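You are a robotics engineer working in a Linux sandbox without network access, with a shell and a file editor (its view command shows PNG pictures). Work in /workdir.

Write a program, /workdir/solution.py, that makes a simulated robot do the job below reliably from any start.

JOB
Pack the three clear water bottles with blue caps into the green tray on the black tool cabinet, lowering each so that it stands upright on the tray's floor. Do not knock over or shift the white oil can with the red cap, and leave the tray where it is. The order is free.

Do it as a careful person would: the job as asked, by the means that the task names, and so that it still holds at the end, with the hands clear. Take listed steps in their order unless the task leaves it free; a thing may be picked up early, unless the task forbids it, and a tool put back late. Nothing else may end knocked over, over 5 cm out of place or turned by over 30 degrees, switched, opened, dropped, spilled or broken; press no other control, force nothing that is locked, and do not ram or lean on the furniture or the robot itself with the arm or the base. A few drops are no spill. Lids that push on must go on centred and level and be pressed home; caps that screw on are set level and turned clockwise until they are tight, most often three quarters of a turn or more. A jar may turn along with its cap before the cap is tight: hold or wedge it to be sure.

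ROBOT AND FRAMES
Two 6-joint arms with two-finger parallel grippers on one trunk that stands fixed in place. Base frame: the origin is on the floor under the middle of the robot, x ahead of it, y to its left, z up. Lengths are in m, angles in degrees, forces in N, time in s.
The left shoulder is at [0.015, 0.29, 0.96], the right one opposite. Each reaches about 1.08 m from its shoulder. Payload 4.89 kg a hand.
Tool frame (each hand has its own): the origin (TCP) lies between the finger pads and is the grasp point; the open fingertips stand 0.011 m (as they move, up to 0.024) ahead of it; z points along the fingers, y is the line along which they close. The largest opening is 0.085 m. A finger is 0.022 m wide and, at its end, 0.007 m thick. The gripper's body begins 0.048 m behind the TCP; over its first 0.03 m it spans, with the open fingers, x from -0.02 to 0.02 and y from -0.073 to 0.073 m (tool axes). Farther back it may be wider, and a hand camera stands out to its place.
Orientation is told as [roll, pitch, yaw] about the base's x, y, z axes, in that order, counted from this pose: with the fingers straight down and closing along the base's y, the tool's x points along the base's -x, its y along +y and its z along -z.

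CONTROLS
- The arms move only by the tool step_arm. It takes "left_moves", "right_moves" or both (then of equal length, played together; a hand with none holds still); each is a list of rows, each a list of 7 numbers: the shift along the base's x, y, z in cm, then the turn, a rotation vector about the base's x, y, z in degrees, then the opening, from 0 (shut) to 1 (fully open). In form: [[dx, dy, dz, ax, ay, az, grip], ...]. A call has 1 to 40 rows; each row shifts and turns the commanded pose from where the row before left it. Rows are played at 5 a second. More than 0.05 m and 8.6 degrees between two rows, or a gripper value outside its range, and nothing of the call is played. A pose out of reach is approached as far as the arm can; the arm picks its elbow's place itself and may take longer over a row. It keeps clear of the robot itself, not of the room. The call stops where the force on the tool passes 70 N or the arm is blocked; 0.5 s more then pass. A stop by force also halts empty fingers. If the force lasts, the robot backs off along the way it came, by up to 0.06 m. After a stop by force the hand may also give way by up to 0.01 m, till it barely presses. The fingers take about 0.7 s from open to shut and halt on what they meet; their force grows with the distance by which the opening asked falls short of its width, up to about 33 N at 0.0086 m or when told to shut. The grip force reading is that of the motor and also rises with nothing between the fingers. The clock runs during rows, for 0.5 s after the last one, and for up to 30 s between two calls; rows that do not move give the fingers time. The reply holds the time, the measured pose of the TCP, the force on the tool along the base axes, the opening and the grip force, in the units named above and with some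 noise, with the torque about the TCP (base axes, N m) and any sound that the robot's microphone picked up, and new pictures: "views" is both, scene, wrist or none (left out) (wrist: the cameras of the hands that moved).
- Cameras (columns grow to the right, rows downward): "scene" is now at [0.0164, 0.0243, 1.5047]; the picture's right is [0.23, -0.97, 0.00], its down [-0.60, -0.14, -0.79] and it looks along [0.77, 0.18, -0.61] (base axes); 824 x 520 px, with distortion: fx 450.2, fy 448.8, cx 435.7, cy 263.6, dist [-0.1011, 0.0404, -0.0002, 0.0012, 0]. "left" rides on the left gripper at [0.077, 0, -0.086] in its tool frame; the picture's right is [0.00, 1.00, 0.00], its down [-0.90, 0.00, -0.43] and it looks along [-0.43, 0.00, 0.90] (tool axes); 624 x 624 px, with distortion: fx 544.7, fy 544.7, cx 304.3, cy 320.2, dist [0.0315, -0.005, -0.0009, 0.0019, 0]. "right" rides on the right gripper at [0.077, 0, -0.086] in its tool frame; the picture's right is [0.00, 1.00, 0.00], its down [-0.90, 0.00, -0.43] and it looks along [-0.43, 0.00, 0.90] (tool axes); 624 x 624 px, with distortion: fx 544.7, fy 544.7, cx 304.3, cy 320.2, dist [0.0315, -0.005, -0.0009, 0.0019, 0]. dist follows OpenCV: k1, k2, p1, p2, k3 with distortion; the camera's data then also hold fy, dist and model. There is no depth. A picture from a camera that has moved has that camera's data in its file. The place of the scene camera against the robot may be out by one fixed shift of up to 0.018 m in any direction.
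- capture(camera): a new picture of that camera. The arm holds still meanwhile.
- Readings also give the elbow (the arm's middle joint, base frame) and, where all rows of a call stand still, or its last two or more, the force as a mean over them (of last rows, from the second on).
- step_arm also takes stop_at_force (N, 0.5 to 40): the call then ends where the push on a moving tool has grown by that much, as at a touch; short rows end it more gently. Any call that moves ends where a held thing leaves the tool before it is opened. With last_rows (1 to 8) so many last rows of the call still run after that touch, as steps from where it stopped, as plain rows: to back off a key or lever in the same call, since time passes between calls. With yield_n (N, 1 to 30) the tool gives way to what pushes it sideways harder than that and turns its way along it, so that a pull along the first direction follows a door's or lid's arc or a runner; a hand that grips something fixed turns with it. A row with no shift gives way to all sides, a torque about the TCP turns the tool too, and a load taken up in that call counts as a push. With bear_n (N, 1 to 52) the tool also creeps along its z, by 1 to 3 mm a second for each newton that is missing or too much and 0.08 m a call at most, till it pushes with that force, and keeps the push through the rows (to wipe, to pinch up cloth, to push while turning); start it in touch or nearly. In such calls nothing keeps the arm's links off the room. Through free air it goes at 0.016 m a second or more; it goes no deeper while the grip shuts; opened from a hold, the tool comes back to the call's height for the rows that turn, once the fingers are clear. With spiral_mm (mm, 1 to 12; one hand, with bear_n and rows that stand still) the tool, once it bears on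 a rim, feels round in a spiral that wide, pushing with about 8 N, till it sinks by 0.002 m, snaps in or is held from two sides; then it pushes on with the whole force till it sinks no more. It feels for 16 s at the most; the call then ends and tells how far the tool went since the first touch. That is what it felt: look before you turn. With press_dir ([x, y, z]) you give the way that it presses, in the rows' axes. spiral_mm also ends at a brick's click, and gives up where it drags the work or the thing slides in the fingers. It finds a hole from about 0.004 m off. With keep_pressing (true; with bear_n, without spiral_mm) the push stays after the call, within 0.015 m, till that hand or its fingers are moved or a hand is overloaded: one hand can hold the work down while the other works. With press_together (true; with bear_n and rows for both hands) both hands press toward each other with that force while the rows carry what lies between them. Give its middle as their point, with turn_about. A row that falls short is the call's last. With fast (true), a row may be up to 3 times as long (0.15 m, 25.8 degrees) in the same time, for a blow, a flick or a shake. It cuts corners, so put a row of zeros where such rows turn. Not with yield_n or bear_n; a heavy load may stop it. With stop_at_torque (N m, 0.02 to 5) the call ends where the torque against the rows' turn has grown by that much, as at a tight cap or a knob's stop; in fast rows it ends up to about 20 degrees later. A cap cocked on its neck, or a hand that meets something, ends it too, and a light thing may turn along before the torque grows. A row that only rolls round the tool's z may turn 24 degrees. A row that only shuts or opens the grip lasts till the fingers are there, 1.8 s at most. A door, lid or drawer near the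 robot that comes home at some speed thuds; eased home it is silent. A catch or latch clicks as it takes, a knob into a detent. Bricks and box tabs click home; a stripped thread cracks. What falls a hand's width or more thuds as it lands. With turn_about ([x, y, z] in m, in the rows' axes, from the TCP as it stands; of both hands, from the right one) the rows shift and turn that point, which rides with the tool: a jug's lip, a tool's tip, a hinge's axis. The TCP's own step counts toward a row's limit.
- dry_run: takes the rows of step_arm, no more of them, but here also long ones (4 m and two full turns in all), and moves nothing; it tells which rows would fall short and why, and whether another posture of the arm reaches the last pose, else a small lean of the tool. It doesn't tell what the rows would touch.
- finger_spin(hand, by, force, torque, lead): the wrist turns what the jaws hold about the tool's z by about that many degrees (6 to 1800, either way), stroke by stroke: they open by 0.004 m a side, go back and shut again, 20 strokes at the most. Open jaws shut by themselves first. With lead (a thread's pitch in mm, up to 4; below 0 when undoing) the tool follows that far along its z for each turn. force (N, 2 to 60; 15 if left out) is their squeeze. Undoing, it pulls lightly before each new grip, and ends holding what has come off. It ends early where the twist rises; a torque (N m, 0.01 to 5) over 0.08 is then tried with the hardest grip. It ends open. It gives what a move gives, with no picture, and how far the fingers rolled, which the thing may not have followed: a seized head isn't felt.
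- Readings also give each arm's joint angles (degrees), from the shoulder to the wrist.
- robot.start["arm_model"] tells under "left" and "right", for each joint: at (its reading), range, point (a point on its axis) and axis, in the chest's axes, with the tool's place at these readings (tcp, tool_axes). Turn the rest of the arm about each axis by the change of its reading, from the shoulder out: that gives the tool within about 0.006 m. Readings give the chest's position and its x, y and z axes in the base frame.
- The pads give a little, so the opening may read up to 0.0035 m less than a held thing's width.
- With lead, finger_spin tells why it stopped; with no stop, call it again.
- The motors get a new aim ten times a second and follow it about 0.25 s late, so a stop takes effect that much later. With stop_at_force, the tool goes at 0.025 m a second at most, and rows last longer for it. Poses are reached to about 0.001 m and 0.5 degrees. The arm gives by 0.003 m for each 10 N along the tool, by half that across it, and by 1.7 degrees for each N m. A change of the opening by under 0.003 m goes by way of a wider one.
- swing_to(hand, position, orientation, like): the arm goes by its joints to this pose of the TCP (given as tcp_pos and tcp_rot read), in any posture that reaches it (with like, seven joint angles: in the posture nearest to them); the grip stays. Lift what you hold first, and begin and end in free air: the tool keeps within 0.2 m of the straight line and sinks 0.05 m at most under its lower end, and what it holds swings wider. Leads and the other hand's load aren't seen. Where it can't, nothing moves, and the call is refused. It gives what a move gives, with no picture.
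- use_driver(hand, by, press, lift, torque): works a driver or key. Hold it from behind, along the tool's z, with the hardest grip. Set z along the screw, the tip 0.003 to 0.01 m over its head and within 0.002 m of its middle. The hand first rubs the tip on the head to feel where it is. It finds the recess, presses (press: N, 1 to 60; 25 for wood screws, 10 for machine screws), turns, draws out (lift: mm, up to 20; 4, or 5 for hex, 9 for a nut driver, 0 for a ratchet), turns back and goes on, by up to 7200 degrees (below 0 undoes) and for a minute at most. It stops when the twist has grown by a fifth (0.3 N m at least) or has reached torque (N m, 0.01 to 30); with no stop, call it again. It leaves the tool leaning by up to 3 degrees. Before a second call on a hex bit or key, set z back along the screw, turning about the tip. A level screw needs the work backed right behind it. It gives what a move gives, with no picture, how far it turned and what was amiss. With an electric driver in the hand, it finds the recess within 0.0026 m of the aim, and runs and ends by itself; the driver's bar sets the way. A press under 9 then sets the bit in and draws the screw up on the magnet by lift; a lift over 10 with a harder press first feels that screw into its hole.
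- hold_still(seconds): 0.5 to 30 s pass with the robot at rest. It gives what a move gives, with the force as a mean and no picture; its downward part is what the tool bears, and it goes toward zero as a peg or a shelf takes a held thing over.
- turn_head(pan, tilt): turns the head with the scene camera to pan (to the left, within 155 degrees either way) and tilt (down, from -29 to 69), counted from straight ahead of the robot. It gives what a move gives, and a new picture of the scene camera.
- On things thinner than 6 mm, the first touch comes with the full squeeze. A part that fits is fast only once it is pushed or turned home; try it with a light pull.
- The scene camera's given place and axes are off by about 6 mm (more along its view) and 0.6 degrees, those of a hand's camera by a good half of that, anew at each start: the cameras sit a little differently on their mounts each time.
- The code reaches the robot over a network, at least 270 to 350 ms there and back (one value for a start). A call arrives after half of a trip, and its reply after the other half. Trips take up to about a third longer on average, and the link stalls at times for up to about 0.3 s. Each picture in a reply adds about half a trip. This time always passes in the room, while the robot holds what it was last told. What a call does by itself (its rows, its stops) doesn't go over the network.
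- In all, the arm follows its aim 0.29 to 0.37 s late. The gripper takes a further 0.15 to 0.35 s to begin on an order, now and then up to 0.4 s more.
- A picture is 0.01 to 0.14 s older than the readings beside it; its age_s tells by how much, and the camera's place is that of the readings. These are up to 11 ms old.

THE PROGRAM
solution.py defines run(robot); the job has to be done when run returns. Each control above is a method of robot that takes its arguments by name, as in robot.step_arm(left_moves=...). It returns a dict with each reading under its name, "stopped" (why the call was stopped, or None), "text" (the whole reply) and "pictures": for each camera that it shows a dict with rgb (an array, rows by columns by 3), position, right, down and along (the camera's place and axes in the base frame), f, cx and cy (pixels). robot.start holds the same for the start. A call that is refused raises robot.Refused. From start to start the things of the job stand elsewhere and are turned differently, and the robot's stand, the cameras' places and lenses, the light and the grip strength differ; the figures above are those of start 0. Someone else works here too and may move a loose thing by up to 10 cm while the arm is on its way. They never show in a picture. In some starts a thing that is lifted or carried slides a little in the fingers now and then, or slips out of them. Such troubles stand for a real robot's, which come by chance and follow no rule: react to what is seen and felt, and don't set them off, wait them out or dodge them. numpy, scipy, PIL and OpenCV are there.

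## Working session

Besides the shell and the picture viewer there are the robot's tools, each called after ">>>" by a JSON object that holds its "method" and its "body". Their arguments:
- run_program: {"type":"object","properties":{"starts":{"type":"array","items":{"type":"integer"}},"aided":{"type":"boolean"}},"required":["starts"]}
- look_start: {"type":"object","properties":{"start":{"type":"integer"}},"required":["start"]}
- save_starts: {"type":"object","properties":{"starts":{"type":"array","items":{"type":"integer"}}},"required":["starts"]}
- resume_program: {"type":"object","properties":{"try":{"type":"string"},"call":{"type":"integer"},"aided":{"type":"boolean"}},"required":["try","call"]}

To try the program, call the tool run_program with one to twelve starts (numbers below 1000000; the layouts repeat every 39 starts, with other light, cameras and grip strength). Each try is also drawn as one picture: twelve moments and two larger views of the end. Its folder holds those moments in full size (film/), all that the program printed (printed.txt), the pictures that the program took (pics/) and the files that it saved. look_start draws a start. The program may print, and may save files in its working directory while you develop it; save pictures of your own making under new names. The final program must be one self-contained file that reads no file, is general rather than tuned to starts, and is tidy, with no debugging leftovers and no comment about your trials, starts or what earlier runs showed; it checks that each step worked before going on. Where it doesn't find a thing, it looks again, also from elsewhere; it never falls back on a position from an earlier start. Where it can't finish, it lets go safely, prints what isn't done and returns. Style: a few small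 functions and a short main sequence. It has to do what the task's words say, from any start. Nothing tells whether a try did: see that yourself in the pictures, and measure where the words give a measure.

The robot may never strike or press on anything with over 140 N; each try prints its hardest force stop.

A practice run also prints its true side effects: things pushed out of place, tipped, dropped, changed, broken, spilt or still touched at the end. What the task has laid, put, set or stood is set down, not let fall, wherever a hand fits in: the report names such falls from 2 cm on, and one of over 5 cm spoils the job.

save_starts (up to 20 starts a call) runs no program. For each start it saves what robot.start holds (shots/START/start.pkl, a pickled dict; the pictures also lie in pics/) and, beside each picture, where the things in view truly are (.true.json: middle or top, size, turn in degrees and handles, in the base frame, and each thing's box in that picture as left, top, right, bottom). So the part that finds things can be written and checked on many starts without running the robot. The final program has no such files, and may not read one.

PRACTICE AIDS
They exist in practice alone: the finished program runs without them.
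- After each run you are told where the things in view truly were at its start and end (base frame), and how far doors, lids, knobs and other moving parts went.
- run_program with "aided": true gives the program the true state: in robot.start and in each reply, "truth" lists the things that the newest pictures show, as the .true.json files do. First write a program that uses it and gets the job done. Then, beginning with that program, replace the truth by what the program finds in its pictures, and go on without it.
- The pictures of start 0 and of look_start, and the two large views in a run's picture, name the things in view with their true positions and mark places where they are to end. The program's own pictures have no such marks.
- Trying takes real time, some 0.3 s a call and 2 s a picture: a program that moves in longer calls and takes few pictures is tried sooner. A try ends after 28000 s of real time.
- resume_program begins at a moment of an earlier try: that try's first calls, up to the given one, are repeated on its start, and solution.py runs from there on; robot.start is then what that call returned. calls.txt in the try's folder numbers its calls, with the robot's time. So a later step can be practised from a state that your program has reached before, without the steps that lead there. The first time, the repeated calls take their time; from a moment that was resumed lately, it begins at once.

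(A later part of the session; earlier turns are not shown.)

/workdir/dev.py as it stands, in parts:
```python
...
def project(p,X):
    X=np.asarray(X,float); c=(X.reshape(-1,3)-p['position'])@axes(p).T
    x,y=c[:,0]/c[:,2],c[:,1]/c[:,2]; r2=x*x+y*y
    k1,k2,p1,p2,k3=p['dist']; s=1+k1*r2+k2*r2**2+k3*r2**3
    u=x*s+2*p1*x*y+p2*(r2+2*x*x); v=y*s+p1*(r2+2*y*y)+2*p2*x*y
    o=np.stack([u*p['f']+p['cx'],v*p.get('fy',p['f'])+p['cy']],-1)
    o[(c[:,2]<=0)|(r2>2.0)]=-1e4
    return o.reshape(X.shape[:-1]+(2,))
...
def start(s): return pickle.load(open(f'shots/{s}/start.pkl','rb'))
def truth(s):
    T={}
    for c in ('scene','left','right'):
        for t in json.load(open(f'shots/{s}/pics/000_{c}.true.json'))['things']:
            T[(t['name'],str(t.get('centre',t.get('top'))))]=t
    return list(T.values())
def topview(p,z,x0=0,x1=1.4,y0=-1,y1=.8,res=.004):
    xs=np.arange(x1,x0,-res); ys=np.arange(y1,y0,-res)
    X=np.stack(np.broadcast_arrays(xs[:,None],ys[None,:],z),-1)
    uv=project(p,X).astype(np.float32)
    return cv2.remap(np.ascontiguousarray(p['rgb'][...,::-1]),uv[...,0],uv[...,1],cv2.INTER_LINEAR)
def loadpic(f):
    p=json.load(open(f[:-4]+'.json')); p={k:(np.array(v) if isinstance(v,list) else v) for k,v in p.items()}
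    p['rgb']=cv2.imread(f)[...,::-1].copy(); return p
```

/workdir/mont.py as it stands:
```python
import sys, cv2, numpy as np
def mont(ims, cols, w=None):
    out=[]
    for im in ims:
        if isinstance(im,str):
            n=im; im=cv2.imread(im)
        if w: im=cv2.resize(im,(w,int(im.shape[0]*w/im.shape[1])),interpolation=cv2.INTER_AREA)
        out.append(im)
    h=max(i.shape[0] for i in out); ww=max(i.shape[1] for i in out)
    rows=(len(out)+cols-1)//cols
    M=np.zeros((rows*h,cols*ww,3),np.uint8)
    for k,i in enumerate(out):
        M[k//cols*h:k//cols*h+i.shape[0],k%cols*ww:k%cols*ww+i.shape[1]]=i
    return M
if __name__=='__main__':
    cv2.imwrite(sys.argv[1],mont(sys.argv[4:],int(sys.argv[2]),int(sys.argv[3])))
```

```bash
cd /workdir; python3 - <<'E'
from dev import *
ims=[]
for s in range(19,39):
    im=topview(start(s)['pictures']['scene'],.96,res=.005)
    for x in (.4,1): cv2.line(im,(0,int((1.4-x)/.005)),(449,int((1.4-x)/.005)),(0,255,255),1)
    for y in (-.42,0,.42): cv2.line(im,(int((.8-y)/.005),0),(int((.8-y)/.005),349),(0,255,255),1)
    cv2.putText(im,str(s),(5,20),0,.7,(0,0,255),2); ims.append(im)
cv2.imwrite('v/a.png',mont(ims,5))
for s in range(39):
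    T=truth(s); d=start(s)
    B=[t['centre'][:2] for t in T if t['name']=='water bottle']
    tr=[t.get('centre',t.get('top'))[:2] for t in T if 'tray' in t['name']]
    f=lambda b:'%.2f/%.2f'%(np.hypot(b[0]-.06,b[1]-.42),np.hypot(b[0]-.06,b[1]+.42))
    print(s,[f(b) for b in B],'tray',[f(b) for b in tr], set(t['foot_top_z'][0] for t in T if t['name']=='water bottle'))
E
```

```text
0 ['0.99/0.85', '0.52/0.86', '0.64/0.88'] tray ['0.82/0.94'] {0.96}
1 ['1.29/0.76', '0.82/0.50', '0.86/0.61'] tray ['0.98/0.52'] {0.96}
2 ['0.95/0.89', '0.76/0.90', '0.72/1.01'] tray ['0.77/0.77', '0.77/0.77'] {0.96}
3 ['1.01/0.92', '0.67/0.79', '0.61/0.90'] tray ['0.85/1.01'] {0.96}
4 ['1.07/0.97', '0.69/0.76', '0.68/1.00'] tray ['0.84/1.01'] {0.96}
5 ['0.95/0.96', '0.70/0.69', '0.56/0.93'] tray ['0.71/0.88', '0.71/0.88'] {0.96}
6 ['0.94/0.88', '0.56/0.76', '0.72/1.07'] tray ['0.93/1.01'] {0.96}
7 ['0.87/0.75', '0.60/0.69', '0.77/1.02'] tray ['0.98/0.99'] {0.96}
8 ['0.99/0.91', '0.49/0.68', '0.71/0.97'] tray ['0.79/0.79', '0.79/0.79'] {0.96}
9 ['1.06/0.85', '0.62/0.88', '0.72/1.05'] tray ['0.79/0.86'] {0.96}
10 ['1.02/0.84', '0.63/0.75', '0.70/1.03'] tray ['0.85/0.99'] {0.96}
11 ['0.92/1.09', '0.51/0.76', '0.65/1.02'] tray ['0.82/0.85'] {0.96}
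12 ['1.09/1.01', '0.64/0.77', '0.51/0.79'] tray ['0.75/0.97'] {0.96}
13 ['1.08/0.86', '0.71/0.80', '0.81/0.95'] tray ['0.94/0.93'] {0.96}
14 ['0.97/0.88', '0.54/0.80', '0.75/1.12'] tray ['0.85/0.98'] {0.96}
15 ['0.93/0.76', '0.49/0.73', '0.66/1.00'] tray ['0.81/0.92', '0.81/0.92'] {0.96}
16 ['1.01/0.85', '0.74/0.79', '0.57/0.91'] tray [] {0.96}
17 ['1.11/1.04', '0.84/0.82', '0.62/0.86'] tray ['0.88/1.01'] {0.96}
18 ['0.97/1.11', '0.64/0.90', '0.73/1.03'] tray ['0.77/0.86'] {0.96}
19 ['0.99/0.81', '0.52/0.70', '0.67/0.92'] tray ['0.83/0.83'] {0.96}
20 ['1.02/0.87', '0.49/0.72', '0.72/0.98'] tray ['0.86/0.93'] {0.96}
21 ['0.98/0.95', '0.65/0.73', '0.58/0.87'] tray ['0.80/1.01'] {0.96}
22 ['1.10/1.04', '0.59/0.89', '0.67/1.06'] tray ['0.81/1.00'] {0.96}
23 ['1.05/0.90', '0.52/0.84', '0.84/1.08'] tray ['0.74/0.82'] {0.96}
24 ['0.82/0.83', '0.62/0.87', '0.73/1.08'] tray ['0.92/1.06'] {0.96}
25 ['1.00/0.93', '0.64/0.77', '0.61/0.93'] tray ['0.87/1.00'] {0.96}
26 ['1.02/1.07', '0.68/0.84', '0.80/1.04'] tray ['0.81/0.84', '0.81/0.84'] {0.96}
27 ['1.11/0.93', '0.84/0.75', '0.84/1.08'] tray ['0.86/0.93'] {0.96}
28 ['1.02/0.89', '0.78/0.75', '0.56/0.84'] tray [] {0.96}
29 ['1.03/0.91', '0.53/0.87', '0.65/0.94'] tray [] {0.96}
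30 ['1.04/0.86', '0.78/0.71', '0.77/1.01'] tray ['0.88/0.93'] {0.96}
31 ['0.94/0.90', '0.60/0.86', '0.53/0.74'] tray ['0.76/0.84', '0.76/0.84'] {0.96}
32 ['1.07/0.98', '0.62/0.86', '0.68/1.04'] tray [] {0.96}
33 ['1.03/1.07', '0.60/0.90', '0.68/1.00'] tray ['0.79/0.81'] {0.96}
34 ['0.91/1.06', '0.51/0.74', '0.80/1.09'] tray ['0.76/0.82', '0.76/0.82'] {0.96}
35 ['1.02/1.02', '0.59/0.83', '0.72/1.03'] tray ['0.84/0.89', '0.84/0.89'] {0.96}
36 ['1.06/0.89', '0.69/0.73', '0.62/0.95'] tray ['0.86/0.95'] {0.96}
37 ['0.81/0.76', '0.59/0.87', '0.69/0.81'] tray ['0.82/1.01'] {0.96}
38 ['0.96/1.12', '0.72/0.85', '0.65/0.89'] tray ['0.88/0.93'] {0.96}
```

View /workdir/v/a.png

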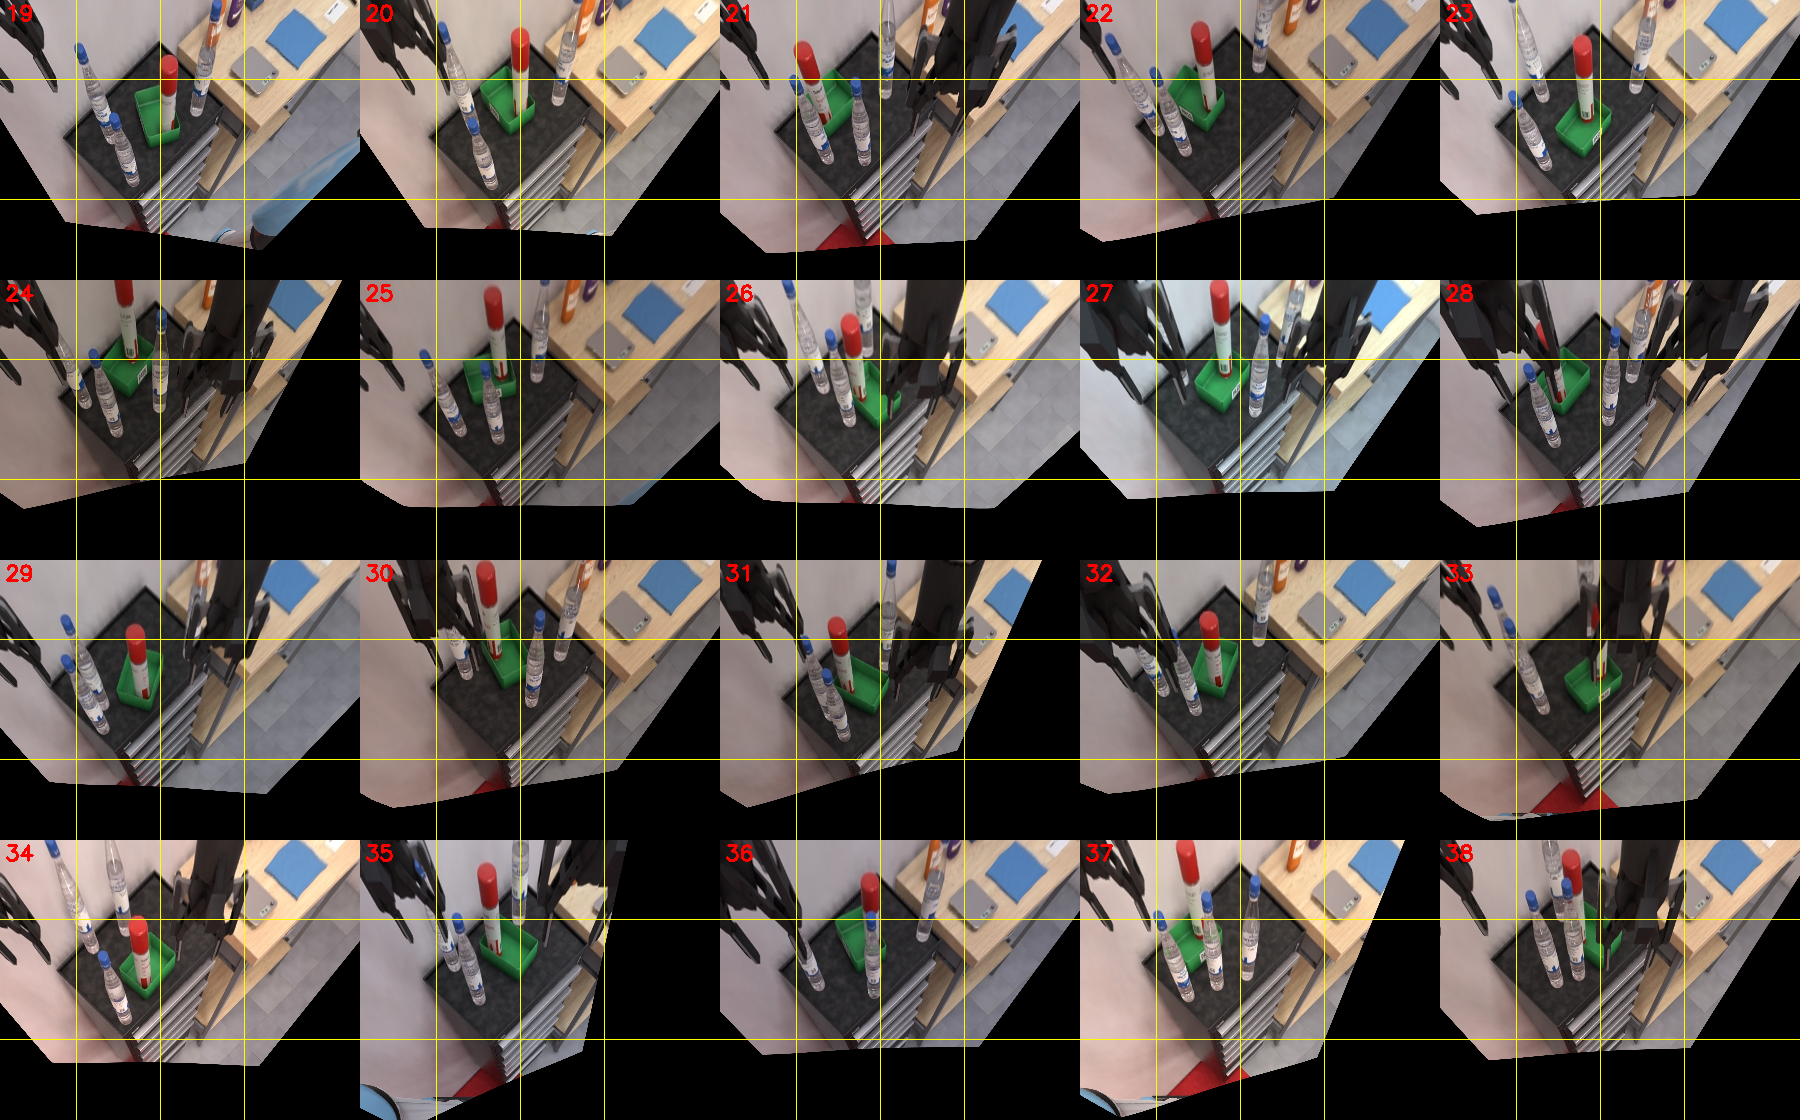

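```bash
cd /workdir; cat > core.py <<'E'
import numpy as np, cv2
from scipy.spatial.transform import Rotation
SIDE={'left':1,'right':-1}
def frames(P):
    P=np.atleast_2d(P); p,a=np.radians(P[:,3]),np.radians(P[:,4])
    x=np.stack([np.sin(p)*np.cos(a),np.sin(p)*np.sin(a),np.cos(p)],1)
    z=np.stack([np.cos(p)*np.cos(a),np.cos(p)*np.sin(a),-np.sin(p)],1)
    return np.stack([x,np.cross(z,x),z],2)
def ik(hand,P):
    s=SIDE[hand]; P=np.atleast_2d(np.asarray(P,float)); R=frames(P); z=R[:,:,2]
    base=np.array([.06,.42*s,.96]); C=P[:,:3]-.242*z-base
    rho=np.hypot(C[:,0],C[:,1]); phi=np.arctan2(C[:,1],C[:,0])+s*np.arcsin(np.clip(.134/rho,-1,1))
    r=np.stack([np.cos(phi),np.sin(phi),0*phi],1); l=np.stack([-r[:,1],r[:,0],0*phi],1)
    n=np.cross(z,l); n/=np.linalg.norm(n,axis=1)[:,None]
    W=C-.1*n; u=(W*r).sum(1); v=W[:,2]; d=np.hypot(u,v)
    q4=np.arccos(np.clip((d*d-.425**2-.392**2)/(2*.425*.392),-1,1))
    q2=np.arctan2(u,v)-np.arctan2(.392*np.sin(q4),.425+.392*np.cos(q4))
    q5=q2+q4+np.pi/2-np.arctan2((n*r).sum(1),n[:,2])
    q6=np.arccos(np.clip(-s*(z*l).sum(1),-1,1))
    q7=s*np.arctan2((R[:,:,1]*n).sum(1),-(R[:,:,0]*n).sum(1))
    return np.degrees(np.stack([-s*phi,q2,q4,q5,q6,q7],1)),d
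def tool(reading,hand):
    R=Rotation.from_euler('xyz',reading[hand+'_tcp_rot'],degrees=True).as_matrix()@np.diag([-1.,1,-1])
    return np.array(reading[hand+'_tcp_pos']),R
def rows_for(pos,R,poses,grip):
    rows=[]
    for P,F in zip(poses,frames(poses)):
        rows.append([*(100*(P[:3]-pos)),*Rotation.from_matrix(F@R.T).as_rotvec(degrees=True),grip]); pos,R=P[:3],F
    return [[float(v) for v in r] for r in rows]
class Rig:
    def __init__(s,robot):
        s.robot=robot; s.last=robot.start
        s.pose={h:np.array([*robot.start[h+'_tcp_pos'],90,180*SIDE[h]]) for h in SIDE}
    def go(s,hand,target,grip=1,step=.04,**kw):
        a=s.pose[hand]; b=np.array(target,float); d=b-a
        n=int(np.ceil(max(np.linalg.norm(d[:3])/step,np.hypot(d[3],d[4])/7.5,1)))
        poses=a+d*np.arange(1,n+1)[:,None]/n
        for i in range(0,n,40):
            rows=rows_for(*tool(s.last,hand),poses[i:i+40],grip)
            s.last=s.robot.step_arm(**{hand+'_moves':rows},**kw)
            if s.last['stopped']: print('STOP',s.last['stopped'])
        s.pose[hand]=b
        print(hand,np.round(b,3),s.last[hand+'_tcp_pos'],s.last[hand+'_tcp_rot'],s.last[hand+'_joint angles'],np.round(ik(hand,b)[0][0],1),s.last[hand+'_width'],s.last[hand+'_contact_force'],s.last[hand+'_wrist_torque'],s.last[hand+'_grip_force'])
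        return s.last
E
python3 - <<'E'
from core import *; from dev import start
d=start(0)
for h in SIDE: print(ik(h,[*d[h+'_tcp_pos'],90,180]),d[h+'_joint angles'])
for a in (180,90,30,10,0,-10,-30,-90): print(a,np.round(ik('left',[.45,.42,1.3,45,a])[0]),np.round(ik('right',[.45,-.42,1.3,45,-a])[0]))
E
```

```text
(array([[ 18.98376781, -13.98282994,  76.73168752,  62.74885758,
         90.        , -18.98376781]]), array([0.64090735])) [19.0, -14.0, 0.0, 76.8, 62.8, 90.0, 19.0]
(array([[-45.18956706, -18.05069013,  90.82012111,  72.76943098,
         90.        ,  45.18956706]]), array([0.57403815])) [-45.2, -18.1, 0.0, 90.8, 72.8, 90.0, -45.2]
180 [[-14.  17.  47.  20. 100.  10.]] [[-14.  17.  47.  20. 100.  10.]]
90 [[  5. -10.  85.  70. 135.  82.]] [[  5. -10.  85.  70. 135.  82.]]
30 [[-12. -34. 111. 121. 103. 167.]] [[-12. -34. 111. 121. 103. 167.]]
10 [[ -29.  -39.  112.  117.   77. -166.]] [[ -29.  -39.  112.  117.   77. -166.]]
0 [[ -38.  -41.  112.  110.   64. -151.]] [[ -38.  -41.  112.  110.   64. -151.]]
-10 [[ -44.  -40.  110.  100.   55. -135.]] [[ -44.  -40.  110.  100.   55. -135.]]
-30 [[ -51.  -35.  103.   77.   46. -103.]] [[ -51.  -35.  103.   77.   46. -103.]]
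-90 [[-42.  -6.  74.  35.  58. -38.]] [[-42.  -6.  74.  35.  58. -38.]]
```

```bash
cd /workdir; sed -i 's/q7=s\*np.arctan2/q7=-s*np.arctan2/; s/90,180\*SIDE\[h\]/90,-180*SIDE[h]/' core.py; cat > exp1.py <<'E'
def run(robot):
    g=Rig(robot)
    g.go('left',[.40,.40,1.36,50,-20]); g.go('right',[.40,-.40,1.36,50,20],views='both')
    robot.capture(camera='left')
    g.go('right',[.50,-.10,1.30,35,50],views='wrist')
    g.go('right',[.47,.06,1.15,0,68],views='wrist')
    b=np.array([.562,.278]); a=-25; p=30
    z=frames([0,0,0,p,a])[0][:,2]
    T=np.array([*b,1.166])
    g.go('left',[*(T-.12*z),p,a],views='wrist')
    g.go('left',[*(T-.05*z),p,a],views='wrist')
    g.go('left',[*T,p,a],step=.02,views='wrist')
    robot.capture(camera='right')
    r=g.go('left',[*T,p,a],grip=0,views='wrist'); print(r['text'])
    r=robot.hold_still(seconds=.5); print(r['text'])
    robot.capture(camera='right')
    g.go('left',[*b,1.23,p,a],grip=0,step=.015,views='both')
    r=robot.hold_still(seconds=1); print(r['text'])
    robot.capture(camera='right')
    g.go('left',[*b,1.18,p,a],grip=0,step=.015)
    r=g.go('left',[*b,1.15,p,a],grip=0,step=.003,stop_at_force=3); print(r['text'])
    r=robot.step_arm(left_moves=[[0,0,0,0,0,0,1]]); print(r['text'])
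    g.go('left',[*(T-.12*z),p,a],views='wrist')
    g.go('right',[.50,-.10,1.30,35,50])
    g.go('right',[.72,.02,1.26,40,50],views='wrist')
    g.go('right',[.80,.00,1.20,40,55],views='wrist')
E
cat core.py exp1.py > solution.py
```

```text
(no output)
```

>>> {"method": "run_program", "body": {"starts": [0], "aided": true}}

```text
start 0: the program ran to its end; ended at 45 s after 22 calls; force stops 0; side effects: none; picture: runs/003_start0/film.png
truly, at the start (base frame, m): water bottle middle [0.87, -0.153, 1.066], turned -34.0 degrees; pass tray top [0.824, 0.124, 0.964], turned -128.0 degrees; water bottle middle [0.562, 0.278, 1.066], turned 47.0 degrees; water bottle middle [0.665, 0.225, 1.066], turned 45.0 degrees; penetrating oil can middle [0.837, 0.19, 1.045], turned -128.0 degrees; lid middle [0.562, 0.278, 1.17], turned 47.0 degrees
truly, at the end (base frame, m): water bottle middle [0.87, -0.153, 1.066], turned -34.0 degrees; pass tray top [0.824, 0.124, 0.964], turned -128.0 degrees; water bottle middle [0.562, 0.278, 1.066], turned 47.0 degrees; water bottle middle [0.665, 0.225, 1.066], turned 45.0 degrees; penetrating oil can middle [0.837, 0.19, 1.045], turned -128.0 degrees; lid middle [0.562, 0.278, 1.17], turned 47.0 degrees; lid middle [0.87, -0.153, 1.17], turned -34.0 degrees; lid middle [0.837, 0.19, 1.117], turned -128.0 degrees; lid middle [0.665, 0.225, 1.17], turned 45.0 degrees; parts tray middle [0.824, 0.124, 0.982], turned -128.0 degrees; top tool cabinet drawer middle [0.708, 0.001, 0.872], slid to 0.0 (shut 0.0, open 0.375); second tool cabinet drawer middle [0.708, 0.001, 0.779], slid to 0.0 (shut 0.0, open 0.375)
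truly, parts that move: top tool cabinet drawer slides from 0 (shut) to 375 (open) mm: 0 at the start, 0 to 0 on the way, 0 at the end; second tool cabinet drawer slides from 0 (shut) to 375 (open) mm: 0 at the start, 0 to 0 on the way, 0 at the end
[-15.6, -18.1, 0.0, 131.7, 166.3, 55.4, 156.8]
left_elbow: [-0.0657, 0.3792, 1.3631]
right_tcp_pos: [0.4712, 0.0501, 1.1568]
right_tcp_rot: [16.7, 86.4, -96.1]
right_contact_force: [-0.6, -0.1, 0.3]
right_wrist_torque: [-0.03, -0.01, -0.02]
right_width: 0.0853
right_grip_force: 0.0
right_joint angles: [18.5, 15.7, 0.0, 123.6, 224.0, 41.5, 175.0]
right_elbow: [0.1705, -0.3752, 1.3698]
left joints allow a turn about the tool's z of: [330.0, -10.0]
chest position: [-0.0, -0.0001, 0.9598]
chest axes: [[1.0, 0.0, -0.0001], [0.0, 1.0, 0.0], [0.0001, 0.0, 1.0]]
head pan, tilt: [13.3, 37.9]
stopped in row 8 (left hand): the force on the tool changed by as much as was asked; the commanded pose now lies on the row's line, as far along as the tool got
time: 36.3
left_tcp_pos: [0.5626, 0.2785, 1.1664]
left_tcp_rot: [0.1, 60.2, 155.4]
left_contact_force: [0.7, 1.3, 0.2]
left_mean force: [0.14, -0.13, -0.93]
left_wrist_torque: [0.03, 0.01, 0.01]
left_width: 0.0852
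left_grip_force: 0.1
left_joint angles: [-15.3, -18.2, 0.0, 131.8, 166.7, 56.0, 157.3]
left_elbow: [-0.0657, 0.3792, 1.3631]
right_tcp_pos: [0.4712, 0.0501, 1.1568]
right_tcp_rot: [16.8, 86.4, -96.1]
right_contact_force: [-0.5, 0.5, 1.1]
right_mean force: [0.01, 0.24, 0.19]
right_wrist_torque: [0.02, -0.02, 0.01]
right_width: 0.0853
right_grip_force: 0.1
right_joint angles: [18.5, 15.7, 0.0, 123.7, 224.0, 41.5, 175.0]
right_elbow: [0.1705, -0.3752, 1.3698]
left joints allow a turn about the tool's z of: [330.0, -10.0]
chest position: [-0.0001, -0.0001, 0.9598]
chest axes: [[1.0, 0.0, 0.0], [0.0, 1.0, 0.0], [0.0, 0.0, 1.0]]
head pan, tilt: [13.3, 37.9]
left [  0.468   0.322   1.226  30.    -25.   ] [0.4698, 0.3203, 1.226] [0.1, 60.3, 155.4] [-34.6, -43.6, 0.0, 131.9, 130.1, 41.6, 140.1] [-35.4 -44.1 131.6 128.1  41.1 138.6] 0.0852 [0.5, -0.2, -0.9] [-0.02, -0.01, -0.03] 0.0
right [ 0.5 -0.1  1.3 35.  50. ] [0.4999, -0.1005, 1.2996] [0.0, 54.9, -129.8] [6.0, -18.2, 0.0, 107.7, 135.1, 55.2, 150.8] [  6.1 -18.2 107.7 135.3  55.4 151.1] 0.0853 [0.6, -0.3, -0.2] [-0.02, 0.03, -0.01] 0.0
right [7.20e-01 2.00e-02 1.26e+00 4.00e+01 5.00e+01] [0.719, 0.0241, 1.2598] [0.0, 49.9, -130.3] [16.8, 19.4, 0.0, 72.9, 137.2, 65.5, 157.4] [ 16.3  19.2  73.1 137.1  64.9 156.8] 0.0853 [-0.4, 0.1, -0.2] [0.01, -0.01, 0.02] 0.1
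right [ 0.8  0.   1.2 40.  55. ] [0.8006, -0.0035, 1.2025] [0.1, 50.2, -124.8] [11.4, 29.3, 0.0, 66.3, 136.6, 57.9, 148.5] [ 11.7  29.5  66.3 136.8  58.3 148.8] 0.0853 [-0.5, 0.6, 0.2] [-0.01, 0.02, 0.03] 0.1
```

```bash
cd /workdir; R=runs/003_start0; ls $R $R/pics | tr '\n' ' '; cat $R/calls.txt | cut -c1-150; grep -E '^(left |right |STOP|stopped|left_mean|left_width|left_grip|left_tcp)' $R/printed.txt | grep -v 'joints allow' | cut -c1-260; python3 mont.py v/a.png 4 480 $(ls $R/pics/*.png | tail -n +4)
```

```text
runs/003_start0: calls.txt film film.png pics printed.txt solution.py  runs/003_start0/pics: 000_left.json 000_left.png 000_right.json 000_right.png 000_scene.json 000_scene.png 003_right.json 003_right.png 003_scene.json 003_scene.png 004_left.json 004_left.png 005_right.json 005_right.png 006_right.json 006_right.png 008_left.json 008_left.png 009_left.json 009_left.png 010_left.json 010_left.png 011_right.json 011_right.png 013_left.json 013_left.png 015_right.json 015_right.png 016_left.json 016_left.png 016_scene.json 016_scene.png 018_right.json 018_right.png 023_left.json 023_left.png 026_right.json 026_right.png 027_right.json 027_right.png 1 5.3 s step_arm
2 10.6 s step_arm
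3 11.2 s capture
4 14.1 s step_arm
5 16.4 s step_arm
6 18.5 s step_arm
7 20.0 s step_arm
8 21.6 s step_arm
9 22.1 s capture
10 24.0 s step_arm
11 25.5 s hold_still
12 25.8 s capture
13 27.9 s step_arm
14 30.0 s hold_still
15 30.3 s capture
16 32.2 s step_arm
17 34.5 s step_arm
18 36.3 s step_arm
19 38.0 s step_arm
20 40.3 s step_arm
21 42.6 s step_arm
22 44.5 s step_arm
left [  0.4    0.4    1.36  50.   -20.  ] [0.4013, 0.4001, 1.3593] [0.5, 40.0, 160.2] [-52.5, -39.0, 0.0, 92.9, 67.7, 52.0, 112.3] [-52.7 -39.3  93.   67.7  52.1 112.2] 0.0852 [-0.2, 0.4, 0.5] [-0.01, -0.01, 0.03] 0.0
right [ 0.4  -0.4   1.36 50.   20.  ] [0.4018, -0.3989, 1.3605] [-0.4, 39.9, -160.2] [-51.9, -38.8, 0.0, 92.8, 68.2, 52.3, 113.0] [-52.7 -39.3  93.   67.7  52.1 112.2] 0.0853 [0.1, -0.6, -0.2] [-0.01, 0.02, 0.01] 0.1
right [ 0.5 -0.1  1.3 35.  50. ] [0.4978, -0.1025, 1.3012] [0.6, 55.1, -129.7] [5.8, -18.8, 0.0, 108.1, 135.2, 55.4, 150.9] [  6.1 -18.2 107.7 135.3  55.4 151.1] 0.0853 [-0.6, -0.6, -0.3] [-0.06, 0.01, 0.01] 0.1
right [4.70e-01 6.00e-02 1.15e+00 0.00e+00 6.80e+01] [0.4714, 0.05, 1.1568] [16.7, 86.3, -96.2] [18.5, 15.6, 0.0, 123.7, 224.0, 41.6, 174.9] [ 19.6  20.  122.1 232.1  41.6 180. ] 0.0853 [0.0, -0.5, 0.4] [0.0, 0.0, -0.01] 0.0
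left [  0.468   0.322   1.226  30.    -25.   ] [0.4657, 0.3198, 1.2272] [-0.2, 59.7, 155.1] [-34.9, -44.4, 0.0, 131.5, 128.1, 41.9, 139.3] [-35.4 -44.1 131.6 128.1  41.1 138.6] 0.0852 [0.7, 0.4, 0.4] [-0.01, -0.02, -0.01] 0.0
left [  0.523   0.296   1.191  30.    -25.   ] [0.5244, 0.298, 1.1897] [-0.2, 60.4, 154.6] [-22.3, -28.4, 0.0, 133.4, 155.0, 50.1, 151.6] [-21.8 -28.7 133.1 154.2  50.8 152. ] 0.0852 [0.4, 0.4, -0.4] [0.01, 0.01, 0.01] 0.1
left [  0.562   0.278   1.166  30.    -25.   ] [0.5609, 0.2775, 1.1663] [-0.5, 59.8, 154.9] [-14.9, -18.5, 0.0, 131.8, 166.3, 56.7, 157.2] [-15.3 -18.2 131.7 166.4  55.9 157. ] 0.0852 [-0.2, -0.9, 0.0] [-0.01, 0.0, 0.02] 0.1
left [  0.562   0.278   1.166  30.    -25.   ] [0.5625, 0.2784, 1.1663] [0.3, 60.2, 155.0] [-15.6, -18.1, 0.0, 131.7, 166.4, 55.4, 156.8] [-15.3 -18.2 131.7 166.4  55.9 157. ] 0.0306 [-0.5, -1.1, 0.7] [0.0, -0.05, -0.02] 32.9
left_tcp_pos: [0.5625, 0.2784, 1.1663]
left_tcp_rot: [0.3, 60.2, 155.0]
left_width: 0.0306
left_grip_force: 32.9
left_tcp_pos: [0.5625, 0.2784, 1.1663]
left_tcp_rot: [0.3, 60.2, 155.0]
left_mean force: [-0.15, -0.5, 0.15]
left_width: 0.0306
left_grip_force: 32.9
left [  0.562   0.278   1.23   30.    -25.   ] [0.5632, 0.2787, 1.2295] [0.4, 60.0, 155.7] [-15.4, -21.5, 0.0, 124.0, 155.5, 56.0, 157.4] [-15.3 -21.6 124.  155.2  55.9 157. ] 0.0306 [0.4, 1.0, -5.3] [0.04, -0.01, -0.05] 32.6
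left_tcp_pos: [0.5634, 0.2787, 1.2302]
left_tcp_rot: [0.4, 60.1, 155.6]
left_mean force: [0.25, 0.03, -5.23]
left_width: 0.0306
left_grip_force: 32.8
left [  0.562   0.278   1.18   30.    -25.   ] [0.5609, 0.2786, 1.1811] [-0.3, 59.8, 154.5] [-15.5, -19.5, 0.0, 130.0, 162.9, 55.8, 156.4] [-15.3 -19.2 130.1 163.8  55.9 157. ] 0.0306 [0.1, -0.8, -4.9] [0.01, -0.02, 0.02] 32.9
STOP stopped in row 8 (left hand): the force on the tool changed by as much as was asked; the commanded pose now lies on the row's line, as far along as the tool got
left [  0.562   0.278   1.15   30.    -25.   ] [0.5628, 0.2784, 1.1662] [0.3, 60.1, 155.0] [-15.6, -18.1, 0.0, 131.7, 166.3, 55.4, 156.8] [-15.3 -17.  133.5 169.4  55.9 157. ] 0.0306 [-0.2, -0.8, -3.9] [0.03, -0.01, 0.01] 32.9
left_tcp_pos: [0.5628, 0.2784, 1.1662]
left_tcp_rot: [0.3, 60.1, 155.0]
left_width: 0.0306
left_grip_force: 32.9
stopped in row 8 (left hand): the force on the tool changed by as much as was asked; the commanded pose now lies on the row's line, as far along as the tool got
left_tcp_pos: [0.5626, 0.2785, 1.1664]
left_tcp_rot: [0.1, 60.2, 155.4]
left_mean force: [0.14, -0.13, -0.93]
left_width: 0.0852
left_grip_force: 0.1
left [  0.468   0.322   1.226  30.    -25.   ] [0.4698, 0.3203, 1.226] [0.1, 60.3, 155.4] [-34.6, -43.6, 0.0, 131.9, 130.1, 41.6, 140.1] [-35.4 -44.1 131.6 128.1  41.1 138.6] 0.0852 [0.5, -0.2, -0.9] [-0.02, -0.01, -0.03] 0.0
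right [ 0.5 -0.1  1.3 35.  50. ] [0.4999, -0.1005, 1.2996] [0.0, 54.9, -129.8] [6.0, -18.2, 0.0, 107.7, 135.1, 55.2, 150.8] [  6.1 -18.2 107.7 135.3  55.4 151.1] 0.0853 [0.6, -0.3, -0.2] [-0.02, 0.03, -0.01] 0.0
right [7.20e-01 2.00e-02 1.26e+00 4.00e+01 5.00e+01] [0.719, 0.0241, 1.2598] [0.0, 49.9, -130.3] [16.8, 19.4, 0.0, 72.9, 137.2, 65.5, 157.4] [ 16.3  19.2  73.1 137.1  64.9 156.8] 0.0853 [-0.4, 0.1, -0.2] [0.01, -0.01, 0.02] 0.1
right [ 0.8  0.   1.2 40.  55. ] [0.8006, -0.0035, 1.2025] [0.1, 50.2, -124.8] [11.4, 29.3, 0.0, 66.3, 136.6, 57.9, 148.5] [ 11.7  29.5  66.3 136.8  58.3 148.8] 0.0853 [-0.5, 0.6, 0.2] [-0.01, 0.02, 0.03] 0.1
```

View /workdir/v/a.png

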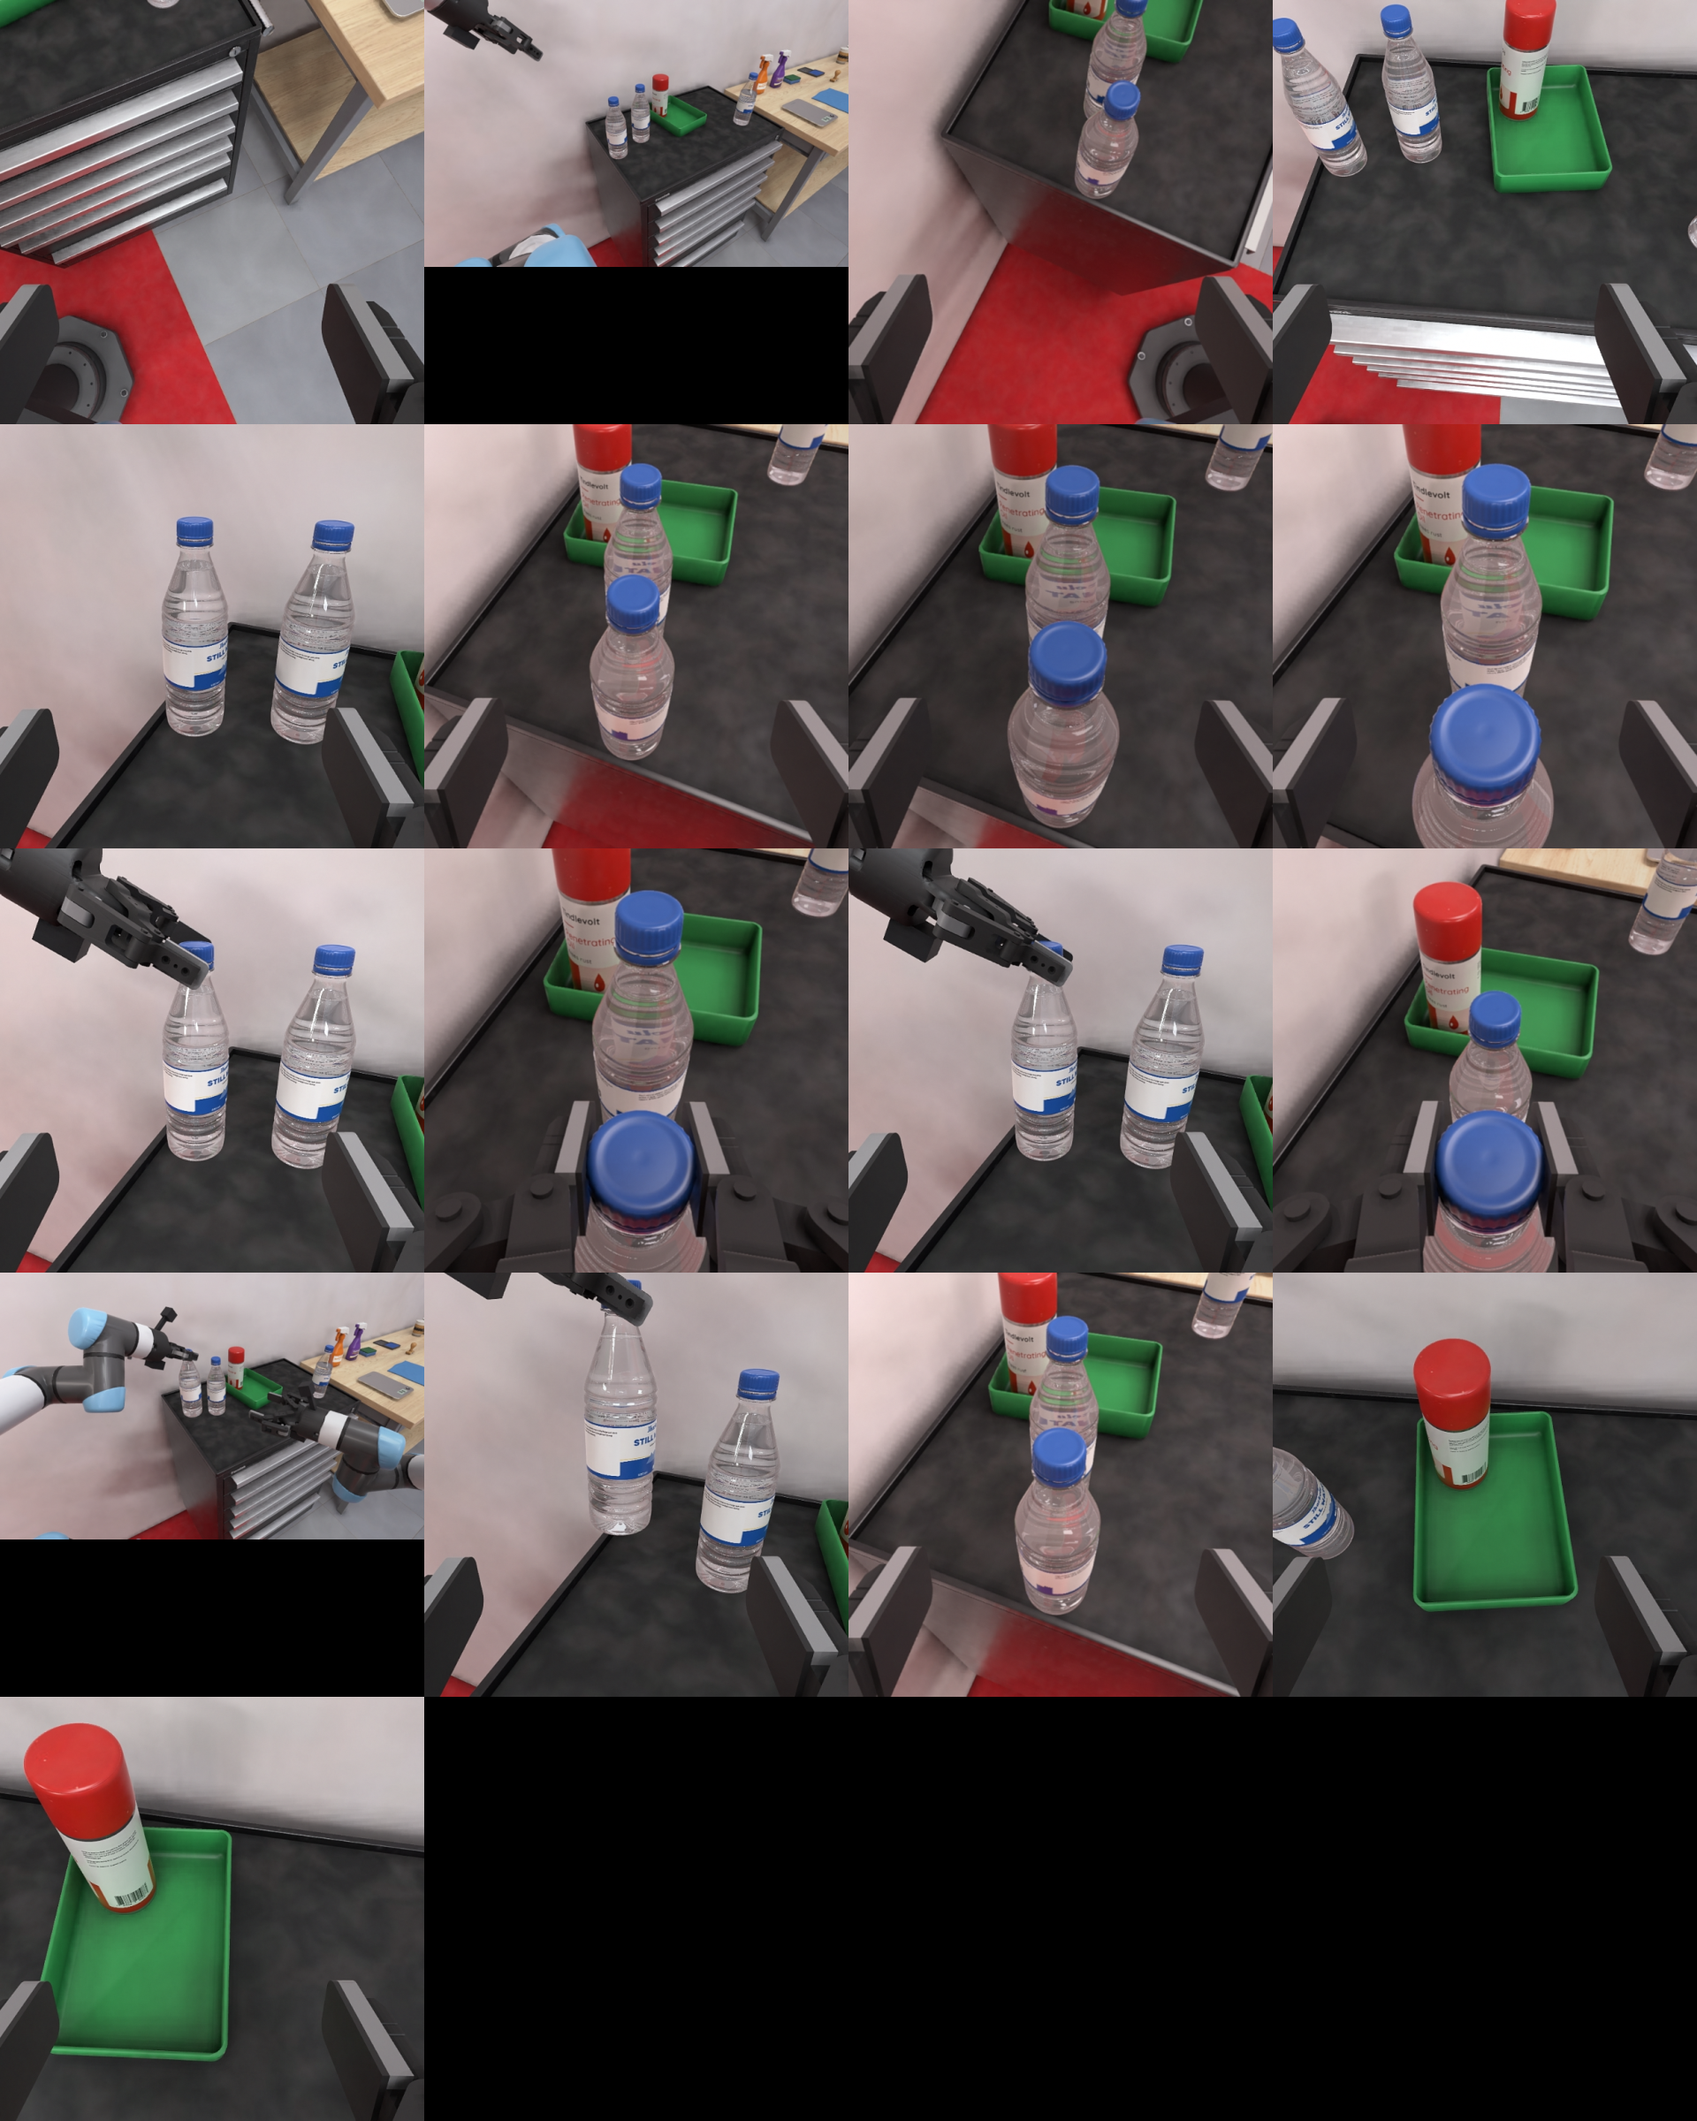

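```bash
cd /workdir; python3 - <<'E'
from dev import *
R='runs/003_start0/pics/'
def side(f,b,az,u0,u1,z0,z1,res=.0004,g=.01):
    p=loadpic(R+f); d=np.array([np.cos(np.radians(az)),np.sin(np.radians(az))])
    us=np.arange(u0,u1,res); zs=np.arange(z1,z0,-res)
    X=np.stack(np.broadcast_arrays(b[0]+us[None]*d[0],b[1]+us[None]*d[1],zs[:,None]),-1)
    uv=project(p,X).astype(np.float32)
    im=cv2.remap(p['rgb'][...,::-1].copy(),uv[...,0],uv[...,1],cv2.INTER_CUBIC)
    im=(255*(im/255.)**.6).astype(np.uint8); o=im.copy()
    for u in np.arange(u0,u1,g):
        cv2.line(o,(int((u-u0)/res),0),(int((u-u0)/res),2000),(0,255,255),1)
    for z in np.arange(z1,z0,-g):
        cv2.line(o,(0,int((z1-z)/res)),(2000,int((z1-z)/res)),(0,255,255),1)
    im=cv2.addWeighted(im,.7,o,.3,0)
    for u in np.arange(u0,u1,2*g): cv2.putText(im,'%d'%round(u*1000),(int((u-u0)/res),12),0,.4,(0,0,255),1)
    for z in np.arange(z1,z0,-2*g): cv2.putText(im,'%d'%round(z*1000),(0,int((z1-z)/res)),0,.4,(0,0,255),1)
    return im
a=side('015_right.png',(.562,.278),-25,-.18,.06,.94,1.28)
b=side('006_right.png',(.562,.278),-22,-.06,.06,.94,1.28)
# tray
p=loadpic(R+'026_right.png'); y=np.radians(-128); M=np.array([[np.cos(y),-np.sin(y)],[np.sin(y),np.cos(y)]])
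def tv(p,z):
    res=.0004; us=np.arange(-.13,.13,res); vs=np.arange(-.1,.1,res)
    U=np.stack(np.broadcast_arrays(us[:,None],vs[None]),-1)@M.T+[.824,.124]
    uv=project(p,np.dstack([U,np.full(U.shape[:2],z)])).astype(np.float32)
    im=cv2.remap(p['rgb'][...,::-1].copy(),uv[...,0],uv[...,1],cv2.INTER_CUBIC)
    for a,b,c in((.11,.08,(0,0,255)),(.1,.07,(255,0,0))):
        cv2.rectangle(im,(int((.1-b)/res),int((.13-a)/res)),(int((.1+b)/res),int((.13+a)/res)),c,1)
    return im
c=tv(p,1.005); d=tv(loadpic(R+'027_right.png'),1.005)
H=a.shape[0]
pad=lambda i:np.pad(i,((0,H-i.shape[0]),(0,0),(0,0)))
cv2.imwrite('v/a.png',np.hstack([a,b,pad(c),pad(d)]))
E
```

```text
(no output)
```

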